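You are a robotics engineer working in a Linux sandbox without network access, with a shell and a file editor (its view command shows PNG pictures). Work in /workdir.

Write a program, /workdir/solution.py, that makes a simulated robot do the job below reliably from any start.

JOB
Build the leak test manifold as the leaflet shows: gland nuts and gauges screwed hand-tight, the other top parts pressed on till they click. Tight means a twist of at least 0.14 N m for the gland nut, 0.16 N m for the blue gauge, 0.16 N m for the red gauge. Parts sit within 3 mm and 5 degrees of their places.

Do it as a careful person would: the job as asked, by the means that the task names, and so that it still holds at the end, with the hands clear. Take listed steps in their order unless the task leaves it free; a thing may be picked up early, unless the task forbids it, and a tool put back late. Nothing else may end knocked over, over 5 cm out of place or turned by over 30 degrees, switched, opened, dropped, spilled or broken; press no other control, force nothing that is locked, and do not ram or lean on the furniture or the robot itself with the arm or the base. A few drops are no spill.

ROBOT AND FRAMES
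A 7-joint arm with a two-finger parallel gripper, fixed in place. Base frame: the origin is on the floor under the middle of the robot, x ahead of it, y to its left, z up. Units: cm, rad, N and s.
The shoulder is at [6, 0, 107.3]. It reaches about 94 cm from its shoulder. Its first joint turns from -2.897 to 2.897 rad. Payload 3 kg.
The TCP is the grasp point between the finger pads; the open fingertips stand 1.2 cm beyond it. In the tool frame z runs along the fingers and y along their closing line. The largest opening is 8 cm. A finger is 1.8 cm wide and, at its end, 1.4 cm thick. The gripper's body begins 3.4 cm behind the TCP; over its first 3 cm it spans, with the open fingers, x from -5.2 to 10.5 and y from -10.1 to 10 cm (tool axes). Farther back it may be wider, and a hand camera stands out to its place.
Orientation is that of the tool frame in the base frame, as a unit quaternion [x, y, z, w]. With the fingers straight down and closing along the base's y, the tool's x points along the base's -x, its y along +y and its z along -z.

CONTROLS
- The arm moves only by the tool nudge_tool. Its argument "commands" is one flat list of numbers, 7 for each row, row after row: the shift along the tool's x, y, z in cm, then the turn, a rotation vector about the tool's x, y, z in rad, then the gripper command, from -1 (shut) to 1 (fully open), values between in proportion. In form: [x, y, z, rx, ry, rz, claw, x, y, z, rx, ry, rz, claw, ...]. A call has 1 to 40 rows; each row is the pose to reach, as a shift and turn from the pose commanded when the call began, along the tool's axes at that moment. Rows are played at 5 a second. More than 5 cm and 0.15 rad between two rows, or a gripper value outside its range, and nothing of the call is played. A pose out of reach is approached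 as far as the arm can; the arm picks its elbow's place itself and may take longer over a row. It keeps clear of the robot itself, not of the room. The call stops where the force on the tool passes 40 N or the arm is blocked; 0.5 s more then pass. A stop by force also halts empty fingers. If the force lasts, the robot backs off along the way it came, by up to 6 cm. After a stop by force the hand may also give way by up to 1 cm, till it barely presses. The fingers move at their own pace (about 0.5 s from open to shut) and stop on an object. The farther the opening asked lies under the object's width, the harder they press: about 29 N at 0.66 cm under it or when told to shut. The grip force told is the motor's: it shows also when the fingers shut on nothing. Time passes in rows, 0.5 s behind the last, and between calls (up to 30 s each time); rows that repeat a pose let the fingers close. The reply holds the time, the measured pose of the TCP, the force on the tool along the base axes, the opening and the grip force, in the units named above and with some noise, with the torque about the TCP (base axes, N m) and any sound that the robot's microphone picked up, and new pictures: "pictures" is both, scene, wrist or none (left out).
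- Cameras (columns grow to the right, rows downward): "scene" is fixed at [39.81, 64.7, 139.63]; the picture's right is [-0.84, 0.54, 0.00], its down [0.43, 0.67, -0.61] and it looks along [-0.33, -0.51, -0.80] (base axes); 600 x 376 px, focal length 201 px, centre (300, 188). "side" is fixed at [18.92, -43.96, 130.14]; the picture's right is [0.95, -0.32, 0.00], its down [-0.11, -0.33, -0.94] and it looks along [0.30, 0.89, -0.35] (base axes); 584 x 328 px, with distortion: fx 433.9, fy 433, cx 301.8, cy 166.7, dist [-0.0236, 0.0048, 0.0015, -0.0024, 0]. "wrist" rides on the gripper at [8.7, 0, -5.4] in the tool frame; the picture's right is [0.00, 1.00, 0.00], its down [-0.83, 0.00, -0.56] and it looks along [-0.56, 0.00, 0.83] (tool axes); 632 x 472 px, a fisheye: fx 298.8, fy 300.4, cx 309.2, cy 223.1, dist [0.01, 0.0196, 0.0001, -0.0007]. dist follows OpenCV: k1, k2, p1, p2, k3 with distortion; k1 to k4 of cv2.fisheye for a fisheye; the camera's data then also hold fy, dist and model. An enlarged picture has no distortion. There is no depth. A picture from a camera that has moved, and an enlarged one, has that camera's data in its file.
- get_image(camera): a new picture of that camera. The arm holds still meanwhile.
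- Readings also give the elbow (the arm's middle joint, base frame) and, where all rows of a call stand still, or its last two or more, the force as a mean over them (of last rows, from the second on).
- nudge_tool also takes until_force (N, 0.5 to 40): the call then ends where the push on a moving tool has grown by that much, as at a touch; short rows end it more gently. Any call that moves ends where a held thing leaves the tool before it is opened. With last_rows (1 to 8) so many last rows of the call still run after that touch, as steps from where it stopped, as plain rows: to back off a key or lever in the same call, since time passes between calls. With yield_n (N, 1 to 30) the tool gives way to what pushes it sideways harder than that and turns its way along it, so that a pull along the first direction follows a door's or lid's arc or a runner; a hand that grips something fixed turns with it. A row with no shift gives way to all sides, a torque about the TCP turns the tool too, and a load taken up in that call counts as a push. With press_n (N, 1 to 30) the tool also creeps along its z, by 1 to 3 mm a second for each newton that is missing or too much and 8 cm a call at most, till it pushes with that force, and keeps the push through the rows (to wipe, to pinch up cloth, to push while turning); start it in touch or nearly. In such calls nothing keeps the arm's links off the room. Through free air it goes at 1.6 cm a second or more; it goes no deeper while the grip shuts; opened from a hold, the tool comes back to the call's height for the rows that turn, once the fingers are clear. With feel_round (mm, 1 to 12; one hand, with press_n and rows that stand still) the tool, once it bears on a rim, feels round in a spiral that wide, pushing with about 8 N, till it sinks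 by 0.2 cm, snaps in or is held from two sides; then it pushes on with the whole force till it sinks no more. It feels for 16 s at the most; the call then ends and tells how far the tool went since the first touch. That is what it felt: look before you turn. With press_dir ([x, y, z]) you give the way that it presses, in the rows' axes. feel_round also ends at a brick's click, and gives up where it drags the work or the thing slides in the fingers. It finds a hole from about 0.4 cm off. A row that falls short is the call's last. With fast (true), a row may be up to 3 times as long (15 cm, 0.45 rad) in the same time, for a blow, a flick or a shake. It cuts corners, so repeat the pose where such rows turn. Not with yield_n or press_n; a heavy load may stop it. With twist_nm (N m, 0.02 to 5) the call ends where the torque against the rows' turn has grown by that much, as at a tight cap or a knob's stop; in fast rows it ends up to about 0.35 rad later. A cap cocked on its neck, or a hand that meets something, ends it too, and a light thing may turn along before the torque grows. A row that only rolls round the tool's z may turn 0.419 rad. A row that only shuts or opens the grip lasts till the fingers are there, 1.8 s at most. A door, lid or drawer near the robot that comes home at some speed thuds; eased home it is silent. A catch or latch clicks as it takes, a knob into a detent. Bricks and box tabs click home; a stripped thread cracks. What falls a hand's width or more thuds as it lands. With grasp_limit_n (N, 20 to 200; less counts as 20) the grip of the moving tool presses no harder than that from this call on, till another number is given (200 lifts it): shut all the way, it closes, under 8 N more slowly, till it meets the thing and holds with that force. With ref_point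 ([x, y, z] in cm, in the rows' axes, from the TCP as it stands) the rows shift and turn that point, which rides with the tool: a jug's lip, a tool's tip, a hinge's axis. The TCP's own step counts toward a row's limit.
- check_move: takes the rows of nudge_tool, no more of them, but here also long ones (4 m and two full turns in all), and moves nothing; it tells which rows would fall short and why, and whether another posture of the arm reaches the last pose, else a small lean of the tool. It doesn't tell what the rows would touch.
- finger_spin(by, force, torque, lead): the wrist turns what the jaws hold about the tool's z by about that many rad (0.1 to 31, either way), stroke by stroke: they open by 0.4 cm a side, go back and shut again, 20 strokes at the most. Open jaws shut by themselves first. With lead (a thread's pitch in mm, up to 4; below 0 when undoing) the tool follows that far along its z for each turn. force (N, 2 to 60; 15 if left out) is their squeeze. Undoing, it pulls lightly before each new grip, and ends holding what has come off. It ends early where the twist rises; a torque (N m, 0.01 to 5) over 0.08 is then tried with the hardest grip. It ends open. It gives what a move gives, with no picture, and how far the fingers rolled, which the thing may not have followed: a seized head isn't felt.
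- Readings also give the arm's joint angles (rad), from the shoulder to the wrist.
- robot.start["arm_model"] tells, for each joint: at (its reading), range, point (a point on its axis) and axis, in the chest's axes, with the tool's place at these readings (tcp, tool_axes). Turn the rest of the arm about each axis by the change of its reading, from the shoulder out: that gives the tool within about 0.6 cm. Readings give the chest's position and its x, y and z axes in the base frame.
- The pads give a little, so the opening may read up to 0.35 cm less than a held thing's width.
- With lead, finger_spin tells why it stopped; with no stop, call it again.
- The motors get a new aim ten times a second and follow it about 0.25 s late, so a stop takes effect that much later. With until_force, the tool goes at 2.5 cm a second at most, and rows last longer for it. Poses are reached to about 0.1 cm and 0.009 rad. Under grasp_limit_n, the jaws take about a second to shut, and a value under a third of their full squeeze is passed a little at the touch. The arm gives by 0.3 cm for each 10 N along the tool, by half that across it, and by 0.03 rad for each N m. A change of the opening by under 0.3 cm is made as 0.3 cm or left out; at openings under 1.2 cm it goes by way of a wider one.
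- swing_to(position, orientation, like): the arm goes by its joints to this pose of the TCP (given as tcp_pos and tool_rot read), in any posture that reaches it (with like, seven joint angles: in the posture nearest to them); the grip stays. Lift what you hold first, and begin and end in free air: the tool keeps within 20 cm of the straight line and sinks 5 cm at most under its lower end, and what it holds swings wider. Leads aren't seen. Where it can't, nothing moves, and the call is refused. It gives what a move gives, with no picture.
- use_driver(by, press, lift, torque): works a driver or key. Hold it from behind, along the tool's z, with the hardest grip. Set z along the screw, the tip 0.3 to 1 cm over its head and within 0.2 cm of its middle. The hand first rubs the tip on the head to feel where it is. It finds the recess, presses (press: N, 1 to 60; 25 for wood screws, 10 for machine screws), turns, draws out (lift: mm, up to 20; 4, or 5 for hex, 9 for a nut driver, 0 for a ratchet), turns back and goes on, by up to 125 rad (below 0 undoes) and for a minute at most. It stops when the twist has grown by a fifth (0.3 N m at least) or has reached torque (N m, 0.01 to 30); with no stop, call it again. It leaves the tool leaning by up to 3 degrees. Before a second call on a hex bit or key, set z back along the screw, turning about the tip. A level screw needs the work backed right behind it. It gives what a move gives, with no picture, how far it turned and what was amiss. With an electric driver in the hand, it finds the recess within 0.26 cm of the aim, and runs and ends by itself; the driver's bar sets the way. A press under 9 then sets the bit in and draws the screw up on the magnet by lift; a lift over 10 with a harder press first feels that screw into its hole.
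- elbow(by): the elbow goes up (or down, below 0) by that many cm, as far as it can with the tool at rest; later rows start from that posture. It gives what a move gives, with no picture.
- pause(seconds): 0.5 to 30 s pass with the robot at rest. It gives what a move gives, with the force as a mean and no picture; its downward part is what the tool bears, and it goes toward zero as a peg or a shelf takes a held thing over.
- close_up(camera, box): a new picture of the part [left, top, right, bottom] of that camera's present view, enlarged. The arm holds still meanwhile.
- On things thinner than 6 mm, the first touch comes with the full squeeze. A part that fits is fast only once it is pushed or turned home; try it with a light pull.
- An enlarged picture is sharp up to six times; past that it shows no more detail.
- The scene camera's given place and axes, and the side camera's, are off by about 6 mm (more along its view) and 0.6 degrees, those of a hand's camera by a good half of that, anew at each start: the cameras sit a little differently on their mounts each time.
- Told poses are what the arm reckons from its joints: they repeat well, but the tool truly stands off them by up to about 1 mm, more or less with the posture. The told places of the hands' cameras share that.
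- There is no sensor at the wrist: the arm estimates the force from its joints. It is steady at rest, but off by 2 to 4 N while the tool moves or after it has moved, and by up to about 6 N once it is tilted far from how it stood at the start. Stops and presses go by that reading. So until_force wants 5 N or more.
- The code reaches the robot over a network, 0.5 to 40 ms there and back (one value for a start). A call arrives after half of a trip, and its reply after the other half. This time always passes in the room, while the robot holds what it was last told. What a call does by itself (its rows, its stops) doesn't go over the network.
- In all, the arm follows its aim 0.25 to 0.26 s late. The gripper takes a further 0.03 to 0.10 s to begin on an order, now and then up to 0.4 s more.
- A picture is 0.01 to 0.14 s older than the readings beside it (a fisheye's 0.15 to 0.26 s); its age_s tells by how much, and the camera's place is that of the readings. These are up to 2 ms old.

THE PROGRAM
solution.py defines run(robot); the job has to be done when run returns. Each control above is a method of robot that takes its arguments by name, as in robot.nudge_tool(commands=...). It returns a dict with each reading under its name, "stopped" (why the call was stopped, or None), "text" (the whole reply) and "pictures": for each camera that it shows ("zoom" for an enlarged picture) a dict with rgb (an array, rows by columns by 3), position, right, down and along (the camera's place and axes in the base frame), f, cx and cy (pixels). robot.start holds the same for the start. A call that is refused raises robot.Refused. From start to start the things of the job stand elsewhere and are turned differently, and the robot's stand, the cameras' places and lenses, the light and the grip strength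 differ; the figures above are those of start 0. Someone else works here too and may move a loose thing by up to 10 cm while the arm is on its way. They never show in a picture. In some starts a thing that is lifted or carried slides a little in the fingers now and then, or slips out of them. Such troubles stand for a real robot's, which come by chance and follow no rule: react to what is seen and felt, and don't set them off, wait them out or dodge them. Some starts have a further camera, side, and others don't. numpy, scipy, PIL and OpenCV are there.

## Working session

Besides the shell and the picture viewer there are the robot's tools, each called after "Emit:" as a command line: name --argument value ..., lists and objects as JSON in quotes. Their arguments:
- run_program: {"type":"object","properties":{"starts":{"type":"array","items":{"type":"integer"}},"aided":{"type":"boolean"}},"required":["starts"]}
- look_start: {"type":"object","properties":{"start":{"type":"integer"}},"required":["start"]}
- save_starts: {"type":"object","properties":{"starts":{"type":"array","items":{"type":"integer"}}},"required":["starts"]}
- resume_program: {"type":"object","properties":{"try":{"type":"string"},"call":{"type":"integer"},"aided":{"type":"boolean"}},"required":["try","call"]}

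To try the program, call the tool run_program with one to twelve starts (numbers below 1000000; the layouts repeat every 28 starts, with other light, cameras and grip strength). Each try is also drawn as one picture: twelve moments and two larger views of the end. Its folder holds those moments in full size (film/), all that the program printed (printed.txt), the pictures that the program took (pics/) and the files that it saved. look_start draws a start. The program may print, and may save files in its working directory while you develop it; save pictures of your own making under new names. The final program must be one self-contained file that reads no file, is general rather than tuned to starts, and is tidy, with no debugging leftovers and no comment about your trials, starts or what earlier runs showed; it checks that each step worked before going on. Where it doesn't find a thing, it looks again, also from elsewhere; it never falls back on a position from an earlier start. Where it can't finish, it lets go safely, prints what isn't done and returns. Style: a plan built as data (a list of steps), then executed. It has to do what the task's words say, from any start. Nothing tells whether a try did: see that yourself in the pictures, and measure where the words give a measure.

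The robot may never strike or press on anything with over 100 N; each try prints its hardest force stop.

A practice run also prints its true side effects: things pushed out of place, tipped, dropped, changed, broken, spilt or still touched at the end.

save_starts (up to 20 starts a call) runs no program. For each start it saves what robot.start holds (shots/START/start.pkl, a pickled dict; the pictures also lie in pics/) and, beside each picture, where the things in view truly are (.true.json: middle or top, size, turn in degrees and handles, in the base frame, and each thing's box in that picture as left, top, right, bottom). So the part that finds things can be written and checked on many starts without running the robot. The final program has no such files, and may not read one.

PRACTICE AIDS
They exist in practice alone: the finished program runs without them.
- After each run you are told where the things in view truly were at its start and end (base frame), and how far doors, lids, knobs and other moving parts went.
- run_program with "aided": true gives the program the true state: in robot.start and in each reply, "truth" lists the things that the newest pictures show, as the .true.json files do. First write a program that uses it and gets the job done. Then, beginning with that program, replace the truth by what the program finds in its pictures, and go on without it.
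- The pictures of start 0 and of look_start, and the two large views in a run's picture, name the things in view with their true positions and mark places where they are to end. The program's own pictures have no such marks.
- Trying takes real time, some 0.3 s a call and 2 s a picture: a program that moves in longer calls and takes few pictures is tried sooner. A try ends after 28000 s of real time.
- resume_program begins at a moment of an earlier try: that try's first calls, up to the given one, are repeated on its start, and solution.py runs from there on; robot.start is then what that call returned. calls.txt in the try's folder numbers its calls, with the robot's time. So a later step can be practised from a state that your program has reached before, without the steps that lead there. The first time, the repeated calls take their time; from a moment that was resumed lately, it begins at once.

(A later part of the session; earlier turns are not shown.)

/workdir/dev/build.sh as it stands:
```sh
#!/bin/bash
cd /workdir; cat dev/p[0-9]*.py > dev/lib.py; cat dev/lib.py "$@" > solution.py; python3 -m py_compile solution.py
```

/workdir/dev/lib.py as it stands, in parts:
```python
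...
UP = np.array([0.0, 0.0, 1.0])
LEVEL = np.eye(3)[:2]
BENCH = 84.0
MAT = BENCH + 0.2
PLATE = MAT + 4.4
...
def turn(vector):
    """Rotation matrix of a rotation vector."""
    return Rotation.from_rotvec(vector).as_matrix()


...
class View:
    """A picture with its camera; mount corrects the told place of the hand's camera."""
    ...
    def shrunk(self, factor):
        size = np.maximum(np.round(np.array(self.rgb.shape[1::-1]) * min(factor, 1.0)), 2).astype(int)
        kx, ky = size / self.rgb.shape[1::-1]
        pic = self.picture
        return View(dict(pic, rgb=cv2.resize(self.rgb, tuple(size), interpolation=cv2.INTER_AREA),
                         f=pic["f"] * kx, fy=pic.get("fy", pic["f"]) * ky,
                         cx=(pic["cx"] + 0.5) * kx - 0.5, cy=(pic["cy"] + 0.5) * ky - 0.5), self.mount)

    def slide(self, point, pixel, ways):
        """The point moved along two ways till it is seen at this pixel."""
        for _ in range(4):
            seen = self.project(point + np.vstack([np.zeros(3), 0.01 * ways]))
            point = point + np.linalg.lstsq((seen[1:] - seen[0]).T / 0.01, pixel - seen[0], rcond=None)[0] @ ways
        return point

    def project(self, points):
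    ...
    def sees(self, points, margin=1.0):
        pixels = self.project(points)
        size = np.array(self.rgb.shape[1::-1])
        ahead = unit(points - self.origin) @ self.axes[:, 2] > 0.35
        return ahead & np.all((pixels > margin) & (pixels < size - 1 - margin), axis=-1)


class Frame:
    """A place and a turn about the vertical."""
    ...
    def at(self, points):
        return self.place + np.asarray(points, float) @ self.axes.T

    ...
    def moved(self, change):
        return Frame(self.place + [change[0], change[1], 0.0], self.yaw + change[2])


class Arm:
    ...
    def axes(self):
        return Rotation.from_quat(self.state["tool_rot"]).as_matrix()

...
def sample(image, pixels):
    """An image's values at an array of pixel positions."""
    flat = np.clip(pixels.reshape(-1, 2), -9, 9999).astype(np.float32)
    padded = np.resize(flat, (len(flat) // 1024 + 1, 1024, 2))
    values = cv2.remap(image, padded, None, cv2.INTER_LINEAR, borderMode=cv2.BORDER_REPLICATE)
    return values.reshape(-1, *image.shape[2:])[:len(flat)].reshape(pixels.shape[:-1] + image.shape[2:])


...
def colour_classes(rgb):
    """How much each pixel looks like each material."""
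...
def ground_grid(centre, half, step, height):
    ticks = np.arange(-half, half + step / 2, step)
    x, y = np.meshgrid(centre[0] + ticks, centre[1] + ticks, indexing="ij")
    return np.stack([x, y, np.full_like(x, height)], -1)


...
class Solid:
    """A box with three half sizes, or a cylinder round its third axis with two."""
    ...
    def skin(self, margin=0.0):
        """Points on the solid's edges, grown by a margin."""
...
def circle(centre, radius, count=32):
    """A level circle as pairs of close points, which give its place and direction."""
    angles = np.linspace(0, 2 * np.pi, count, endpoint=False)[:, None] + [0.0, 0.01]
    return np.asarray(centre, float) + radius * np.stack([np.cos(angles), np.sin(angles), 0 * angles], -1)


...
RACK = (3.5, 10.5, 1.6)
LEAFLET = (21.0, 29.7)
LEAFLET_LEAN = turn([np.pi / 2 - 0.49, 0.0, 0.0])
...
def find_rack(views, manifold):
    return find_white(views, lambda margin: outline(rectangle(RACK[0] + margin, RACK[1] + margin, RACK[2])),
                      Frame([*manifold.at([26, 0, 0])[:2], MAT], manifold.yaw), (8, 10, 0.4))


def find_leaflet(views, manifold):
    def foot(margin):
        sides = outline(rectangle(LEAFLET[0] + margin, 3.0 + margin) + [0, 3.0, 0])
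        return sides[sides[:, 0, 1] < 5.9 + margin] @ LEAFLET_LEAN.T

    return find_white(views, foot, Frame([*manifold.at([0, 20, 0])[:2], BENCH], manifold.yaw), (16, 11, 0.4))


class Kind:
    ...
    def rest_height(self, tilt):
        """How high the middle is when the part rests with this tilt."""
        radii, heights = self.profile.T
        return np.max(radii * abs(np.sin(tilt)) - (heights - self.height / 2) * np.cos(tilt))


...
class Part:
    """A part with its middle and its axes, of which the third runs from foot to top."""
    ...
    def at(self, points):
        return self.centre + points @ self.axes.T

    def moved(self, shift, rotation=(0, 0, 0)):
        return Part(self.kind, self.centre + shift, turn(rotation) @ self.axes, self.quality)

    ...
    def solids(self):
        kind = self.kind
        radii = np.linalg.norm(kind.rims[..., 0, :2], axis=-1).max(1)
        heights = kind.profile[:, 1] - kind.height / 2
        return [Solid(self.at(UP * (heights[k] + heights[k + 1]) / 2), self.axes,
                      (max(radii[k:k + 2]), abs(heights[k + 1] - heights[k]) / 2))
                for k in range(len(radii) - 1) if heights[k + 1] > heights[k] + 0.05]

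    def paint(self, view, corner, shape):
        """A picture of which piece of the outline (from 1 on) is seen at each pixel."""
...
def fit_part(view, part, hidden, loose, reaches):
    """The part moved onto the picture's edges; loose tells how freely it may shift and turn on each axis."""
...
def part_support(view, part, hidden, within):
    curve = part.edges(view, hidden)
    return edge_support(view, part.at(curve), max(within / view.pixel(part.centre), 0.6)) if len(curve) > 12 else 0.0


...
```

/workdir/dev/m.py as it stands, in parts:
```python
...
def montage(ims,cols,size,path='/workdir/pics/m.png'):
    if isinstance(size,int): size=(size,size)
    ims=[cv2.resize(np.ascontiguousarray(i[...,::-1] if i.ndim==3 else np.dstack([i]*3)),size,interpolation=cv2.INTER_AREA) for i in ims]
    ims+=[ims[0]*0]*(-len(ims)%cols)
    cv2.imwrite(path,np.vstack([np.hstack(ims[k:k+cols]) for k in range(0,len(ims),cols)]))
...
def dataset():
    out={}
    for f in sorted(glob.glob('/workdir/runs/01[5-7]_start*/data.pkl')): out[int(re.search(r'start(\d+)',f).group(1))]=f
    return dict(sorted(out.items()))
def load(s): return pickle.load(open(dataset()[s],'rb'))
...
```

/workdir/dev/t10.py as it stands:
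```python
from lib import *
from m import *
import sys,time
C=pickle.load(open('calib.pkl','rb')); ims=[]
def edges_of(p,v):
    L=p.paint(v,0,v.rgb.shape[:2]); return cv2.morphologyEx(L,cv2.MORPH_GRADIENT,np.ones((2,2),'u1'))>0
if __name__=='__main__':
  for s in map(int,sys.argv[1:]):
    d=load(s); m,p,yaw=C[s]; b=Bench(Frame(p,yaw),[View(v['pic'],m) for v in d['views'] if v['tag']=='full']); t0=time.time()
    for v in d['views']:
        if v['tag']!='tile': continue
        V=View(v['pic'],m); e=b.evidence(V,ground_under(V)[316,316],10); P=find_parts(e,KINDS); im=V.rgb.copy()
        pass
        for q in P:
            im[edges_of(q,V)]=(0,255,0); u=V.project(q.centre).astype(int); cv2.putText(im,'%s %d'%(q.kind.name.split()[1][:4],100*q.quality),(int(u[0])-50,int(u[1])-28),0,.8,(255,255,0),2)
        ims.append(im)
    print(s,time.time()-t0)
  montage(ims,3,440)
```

```bash
cd /workdir/dev && cat > p6_see.py <<'E'


# The looks of each material: usual redness, blueness and brightness, then the spread of each.
LOOKS = {
    "mat": [(0.30, -0.19, 4.1, 0.03, 0.03, 0.18), (0.27, -0.16, 3.7, 0.04, 0.04, 0.25)],
    "wood": [(0.19, -0.32, 5.05, 0.03, 0.055, 0.16), (0.24, -0.46, 4.65, 0.035, 0.08, 0.25),
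             (0.09, -0.22, 5.4, 0.06, 0.08, 0.15)],
    "white": [(0.0, -0.03, 5.35, 0.025, 0.03, 0.22)],
    "white side": [(0.06, -0.07, 4.55, 0.05, 0.035, 0.32)],
    "steel": [(-0.01, 0.01, 4.95, 0.03, 0.03, 0.4)],
    "steel side": [(0.01, 0.0, 4.7, 0.04, 0.035, 0.42), (0.2, -0.13, 3.8, 0.09, 0.07, 0.4)],
    "brass": [(0.11, -0.39, 4.9, 0.04, 0.07, 0.32), (0.01, -0.17, 5.55, 0.03, 0.1, 0.16)],
    "brass side": [(0.37, -0.45, 3.5, 0.08, 0.16, 0.3), (0.14, -0.45, 4.5, 0.06, 0.12, 0.45)],
    "gauze": [(0.18, -0.17, 3.7, 0.06, 0.06, 0.25)],
    "hole": [(0.2, -0.22, 3.1, 0.11, 0.2, 0.5), (0.02, -0.06, 4.2, 0.04, 0.04, 0.45)],
    "inside": [(0.16, -0.45, 3.8, 0.05, 0.12, 0.6)],
    "black": [(0.08, -0.07, 3.6, 0.045, 0.035, 0.45), (0.23, -0.14, 3.25, 0.06, 0.04, 0.3)],
    "glass": [(0.09, -0.06, 3.95, 0.04, 0.035, 0.28)],
    "blue": [(-0.46, 0.56, 4.5, 0.17, 0.13, 0.38)],
    "red": [(1.25, 0.0, 4.3, 0.3, 0.08, 0.4)],
    "yellow": [(0.2, -1.25, 4.75, 0.06, 0.32, 0.33)],
    "green": [(-0.72, -0.55, 4.2, 0.2, 0.12, 0.38)]}
# These may mirror or show what lies round them, so another colour counts little against them.
UNSURE = {"steel side", "brass side", "gauze", "hole", "inside", "glass"}


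def tones(rgb):
    """Redness, blueness and brightness of each pixel, with the light's cast and the exposure taken out."""
    logs = np.log(rgb.astype(np.float32) + 8)
    values = np.stack([logs[..., 0] - logs[..., 1], logs[..., 2] - logs[..., 1], logs.mean(-1)], -1)
    classes = colour_classes(rgb)
    casts = np.concatenate([values[classes[name] > 0.8] - LOOKS[name][0][:3] for name in ("mat", "wood")])
    return values - (np.median(casts, 0) if len(casts) > 0.02 * values[..., 0].size else 0.0)


def likeness(values, material):
    """The log of how likely these tones are for the material."""
    return np.max([-np.log(look[3:]).sum() - 4.5 * np.log1p((((values - look[:3]) / look[3:]) ** 2).sum(-1) / 6)
                   for look in LOOKS[material]], 0)


def cover(view, solids, margin=0.0):
    """The pixels that show any of these solids."""
    canvas = np.zeros(view.rgb.shape[:2], np.uint8)
    for solid in solids:
        points = solid.skin(margin)
        points = points[(points - view.origin) @ view.axes[:, 2] > 1.0]
        if len(points):
            cv2.fillConvexPoly(canvas, cv2.convexHull(np.round(view.project(points)).astype(np.int32)), 1)
    return canvas > 0


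def ground_under(view):
    """The point of the mat's level that each pixel of an enlarged picture looks at."""
    pic = view.picture
    rows, columns = np.indices(view.rgb.shape[:2])
    rays = np.stack([(columns - pic["cx"]) / pic["f"], (rows - pic["cy"]) / pic.get("fy", pic["f"]), 0 * rows + 1], -1)
    rays = rays @ view.axes.T
    return view.origin + rays * (MAT - view.origin[2]) / np.minimum(rays[..., 2:], -0.05)


def crop(image, corner, size):
    return cv2.warpAffine(image, np.c_[np.eye(2), -corner], (size, size), flags=cv2.INTER_NEAREST)


class Evidence:
    """How much each pixel of a picture speaks for each material rather than for what lies behind it."""

    def __init__(self, view, coarse, backgrounds, blind):
        self.sharp, self.view = view, coarse
        self.hidden = cv2.resize(blind.astype(np.uint8), view.rgb.shape[1::-1], interpolation=cv2.INTER_NEAREST)
        values = tones(coarse.rgb)
        odds = {name: likeness(values, name) for name in LOOKS}
        behind = np.max([np.where(where, odds[name], -np.inf) for name, where in backgrounds], 0)
        rival = np.maximum(behind, np.max(list(odds.values()), 0) - 3.0)
        self.maps = {name: (np.maximum(odds[name] - rival, -0.8 if name in UNSURE else -2.5) * ~blind).astype(np.float32)
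                     for name in LOOKS}

    def explain(self, part):
        """Takes a known part's pixels out of the evidence."""
        rest = ~cover(self.view, part.solids(), 0.15)
        for image in self.maps.values():
            image *= rest

    def match(self, part, reach):
        """Where the part fits best within reach: the weight of evidence, its share of the most, and the pixel."""
        pixel = self.view.pixel(part.centre)
        half, reach = int(1.35 * part.kind.size / pixel) + 2, int(reach / pixel) + 1
        middle = self.view.project(part.centre)
        corner = np.round(middle) - half
        pieces = part.paint(self.view, corner, (2 * half + 1,) * 2)
        materials = np.array([""] + part.kind.materials)
        score = 0.0
        for name in sorted(set(part.kind.materials)):
            window = crop(self.maps[name], corner - reach, 2 * (half + reach) + 1)
            score = score + cv2.matchTemplate(window, (materials == name).astype(np.float32)[pieces], cv2.TM_CCORR)
        best = np.unravel_index(score.argmax(), score.shape)
        return score[best] * pixel ** 2, score[best] / (3.0 * max(np.count_nonzero(pieces), 1)), middle + best[::-1] - reach

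    def best(self, parts, reach, ways=LEVEL):
        """The weight of evidence for the likeliest of these poses, and the part moved to where it fits."""
        weight, quality, pixel, part = max(((*self.match(part, reach), part) for part in parts), key=lambda m: m[0])
        return weight, Part(part.kind, self.view.slide(part.centre, pixel, ways), part.axes, quality)

    def resting(self, kind, tilt, place, reach):
        """The same for a part that rests with this tilt near this place."""
        part = Part(kind, place + UP * kind.rest_height(tilt), turn([0.0, tilt, 0.0]))
        if abs(np.sin(tilt)) < 0.1:
            return self.best([part], reach)
        part = self.best([part.moved(0.0, UP * yaw) for yaw in np.arange(16) * np.pi / 8], reach)[1]
        return self.best([part.moved(0.0, UP * yaw) for yaw in np.linspace(-0.2, 0.2, 7)], 0.5)

    def refine(self, part, loose, reaches):
        """The part fitted to the edges, and the share of its edges that the picture bears out."""
        spins = np.arange(8) * np.pi / 24 if part.kind.hexagonal.any() else [0.0]
        part = max((part.moved(0.0, spin * part.axes[:, 2]) for spin in spins),
                   key=lambda spun: part_support(self.sharp, spun, self.hidden, reaches[0] / 1.5))
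        part = fit_part(self.sharp, part, self.hidden, loose, reaches)
        return part_support(self.sharp, part, self.hidden, reaches[-1] / 2), part

    def identify(self, kinds, place, reach, loose=0.02):
        """The likeliest part of these kinds that rests near this place, with how well it fits."""
        guesses = [self.resting(kind, tilt, place, reach or kind.size) for kind in kinds for tilt in kind.tilts]
        guesses.sort(key=lambda guess: -guess[0])
        rated = []
        for weight, part in guesses[:4]:
            if weight >= min(guesses[0][0], 0.55 * guesses[0][0]):
                support, part = self.refine(part, np.array([0.3, 0.3, 0.02, loose, loose, 0.3]), (0.15, 0.09))
                part.quality = np.sqrt(max(part.quality, 0.0) * support)
                rated.append((weight * (0.15 + support) * (1.0 if part.tilt < 2.0 else 0.75), part))
        return max(rated, key=lambda guess: guess[0])[1]

    def find_parts(self, kinds):
        """All that looks like one of these kinds of part."""
        ground, found = ground_under(self.view), []
        pixel = self.view.pixel(ground[tuple(np.array(ground.shape[:2]) // 2)])
        untried = np.ones(ground.shape[:2], np.uint8)
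        for _ in range(40):
            keys = {key: cv2.GaussianBlur(np.maximum(self.maps[key], 0), (0, 0), 0.3 / pixel)
                    for key in {kind.key for kind in kinds}}
            interest = np.max(list(keys.values()), 0) * untried
            spot = np.array(np.unravel_index(interest.argmax(), interest.shape)[::-1])
            if interest.max() < 0.4:
                break
            cv2.circle(untried, spot.tolist(), int(0.9 / pixel), 0, -1)
            near = int(2.0 / pixel)
            likely = [kind for kind in kinds if crop(keys[kind.key], spot - near, 2 * near).max() > 0.3]
            part = self.identify(likely, self.view.slide(ground[spot[1], spot[0]] + UP, spot, LEVEL) - UP, None)
            if part.quality > 0.15:
                found.append(part)
                self.explain(part)
        return found
E
cat > p7_bench.py <<'E'


FREE_ROWS = 280


class Region:
    """The convex hull of the largest stretch of a grid's points where something was found."""

    def __init__(self, grid, found):
        labels = ndimage.label(ndimage.binary_opening(found, iterations=1))[0]
        largest = labels == np.bincount(labels[labels > 0], minlength=1).argmax()
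        self.sides = ConvexHull(grid[largest][:, :2]).equations

    def depth(self, points):
        """How far inside the points are."""
        return -(points[..., :2] @ self.sides[:, :2].T + self.sides[:, 2]).max(-1)


class Bench:
    """What is known of the workplace: the fixed things, the loose parts and the parts already fitted."""

    def __init__(self, manifold, views):
        self.manifold, self.loose, self.fitted = manifold, [], []
        rack, leaflet = find_rack(views, manifold)[1], find_leaflet(views, manifold)[1]
        self.rack = Solid(rack.at(UP * RACK[2] / 2), rack.axes, (*RACK[:2], RACK[2] / 2))
        sheet = leaflet.axes @ LEAFLET_LEAN
        self.leaflet = Solid(leaflet.place + sheet @ [0, LEAFLET[1] / 2, -2.0], sheet, (LEAFLET[0] + 1, LEAFLET[1] / 2, 2.0))
        self.block = self.box((0, 0), (13.1, 5.2), PLATE)
        self.foot = self.box((0, 0), (15.2, 5.9), MAT + 1.0)
        grid = ground_grid(manifold.place, 55.0, 0.3, MAT)
        mat, ground = 0.0, 0.0
        for view in views:
            pixels = view.project(grid)
            seen = view.sees(grid) & (pixels[..., 1] < FREE_ROWS)
            classes = colour_classes(sample(view.rgb, pixels))
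            mat = mat + seen * (classes["mat"] - classes["wood"] - 0.2)
            ground = ground + seen * (np.minimum(classes["mat"] + classes["wood"], 1.0) - 0.5)
        self.mat = Region(grid, mat > 0)
        self.top = Region(grid, ndimage.binary_closing(ground > 0, iterations=2))

    def box(self, middle, half, top):
        """A solid from the bench up, along the manifold's axes."""
        centre = [*self.manifold.at([*middle, 0.0])[:2], (top + BENCH) / 2]
        return Solid(centre, self.manifold.axes, (*half, (top - BENCH) / 2))

    def evidence(self, view, around):
        sharp, coarse = (view.shrunk(view.pixel(around) * detail) for detail in (45, 10))
        ground = ground_under(coarse)
        inside, rack = self.mat.depth(ground), cover(coarse, [self.rack], 0.2)
        blind = cover(coarse, [self.block, self.foot, self.leaflet] + [s for part in self.fitted for s in part.solids()], 0.2)
        backgrounds = [("mat", inside > -1.0), ("wood", inside < 0.7)]
        backgrounds += [(name, rack) for name in ("white", "white side", "hole")]
        return Evidence(sharp, coarse, backgrounds, blind | (self.top.depth(ground) < 0.4))
E
./build.sh; sed -i 's/316\],10)/316])/; s/find_parts(e,KINDS)/e.find_parts(KINDS)/' t10.py t11.py; cat > t15.py <<'E'
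from lib import *
from m import *
C=pickle.load(open('calib.pkl','rb')); ims=[]
for s in dataset():
    d=load(s); m,p,yaw=C[s]; V=[View(v['pic'],m) for v in d['views'] if v['tag']=='full']; b=Bench(Frame(p,yaw),V)
    u,v=np.meshgrid(np.arange(-50,50,.35),np.arange(25,-35,-.35)); g=b.manifold.at(np.dstack([u,v,0*u+MAT-PLATE]))
    im=np.zeros(u.shape+(3,),'u1')
    for w in V[::-1]:
        ok=w.sees(g)&(w.project(g)[...,1]<280); im[ok]=sample(w.rgb,w.project(g))[ok]
    im[abs(b.mat.depth(g))<.2]=(0,255,0); im[abs(b.top.depth(g))<.2]=(0,0,255); ims.append(im)
montage(ims[:15],5,(286,172))
E
rm -f ../pics/m.png; python3 t15.py; OMP_NUM_THREADS=1 OPENBLAS_NUM_THREADS=1 python3 t11.py
```

```text
0 11s low 0.41 [] extra ['hand65', 'hand59', 'hand59']
1 13s low 0.39 [] extra ['hand63', 'hand60', 'hand54']
2 9s low 0.48 [] extra ['hand66', 'hand59', 'hand58']
4 16s low 0.53 [] extra ['hand62', 'hand60']
5 12s low 0.23 [] extra ['hand64', 'hand62']
6 11s low 0.39 [] extra ['hand61', 'hand57', 'hand57', 'ring16']
7 17s low 0.41 [] extra ['hand63', 'hand60', 'hand56']
8 16s low 0.27 ['strainer/0->strainer/179 q65'] extra ['hand65', 'hand65', 'spin17', 'ring17', 'ring17', 'spin15']
9 11s low 0.41 [] extra ['hand62', 'hand61', 'hand61']
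11 10s low 0.24 [] extra ['hand63', 'hand61', 'hand56']
12 16s low 0.27 [] extra ['hand62', 'hand60', 'hand60']
14 8s low 0.44 [] extra ['hand64', 'hand61']
17 15s low 0.46 ['strainer/0->strainer/179 q27'] extra ['hand65', 'hand63', 'hand57']
18 11s low 0.28 [] extra ['hand64', 'hand61', 'hand55', 'ring16']
20 11s low 0.36 ['nut/7->None'] extra ['hand58', 'hand58', 'hand53', 'ring16']
22 10s low 0.39 [] extra ['hand65', 'hand65', 'hand57']
26 11s low 0.50 [] extra ['hand62', 'hand59', 'hand57']
```

View /workdir/pics/m.png

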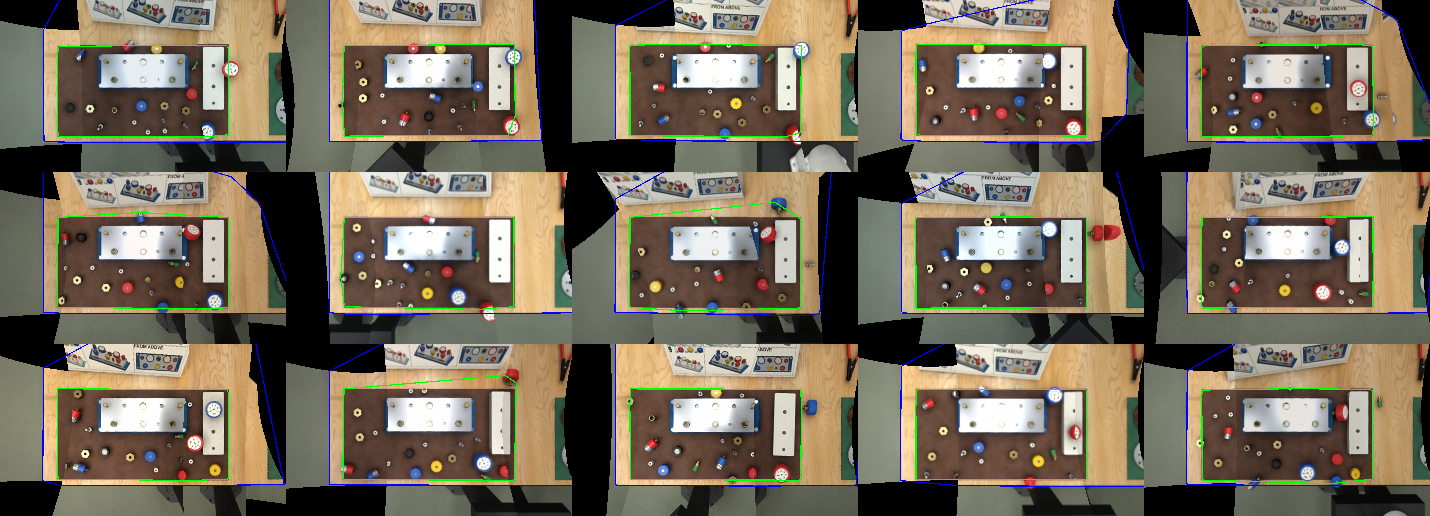

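```bash
cd /workdir && ls && ls dev && wc -l dev/*.py
```

```text
__pycache__
dev
ov.py
pics
runs
shots
solution.py
start0
base.py
build.sh
c1.py
calib.pkl
coarse.pkl
colours.pkl
e1.py
e2.py
e3.py
e4.py
e5.py
fixtures.pkl
found.pkl
g1.py
g2.py
g3.py
hand.py
lib.py
m.py
p0_geometry.py
p1_arm.py
p2_find.py
p3_room.py
p4_fit.py
p5_parts.py
p6_see.py
p7_bench.py
t1.py
t10.py
t11.py
t12.py
t13.py
t14.py
t15.py
t2.py
t3.py
t4.py
t5.py
t6.py
t7.py
t8.py
t9.py
x.py
    25 dev/base.py
    82 dev/c1.py
    28 dev/e1.py
    24 dev/e2.py
    25 dev/e3.py
    30 dev/e4.py
    40 dev/e5.py
    16 dev/g1.py
    62 dev/g2.py
    22 dev/g3.py
    20 dev/hand.py
   867 dev/lib.py
    24 dev/m.py
   130 dev/p0_geometry.py
   111 dev/p1_arm.py
    56 dev/p2_find.py
    66 dev/p3_room.py
   151 dev/p4_fit.py
   148 dev/p5_parts.py
   152 dev/p6_see.py
    53 dev/p7_bench.py
    12 dev/t1.py
    18 dev/t10.py
    29 dev/t11.py
    13 dev/t12.py
    35 dev/t13.py
    13 dev/t14.py
    11 dev/t15.py
    26 dev/t2.py
     9 dev/t3.py
    16 dev/t4.py
    19 dev/t5.py
    14 dev/t6.py
     8 dev/t7.py
    15 dev/t8.py
    20 dev/t9.py
    36 dev/x.py
  2426 total
```

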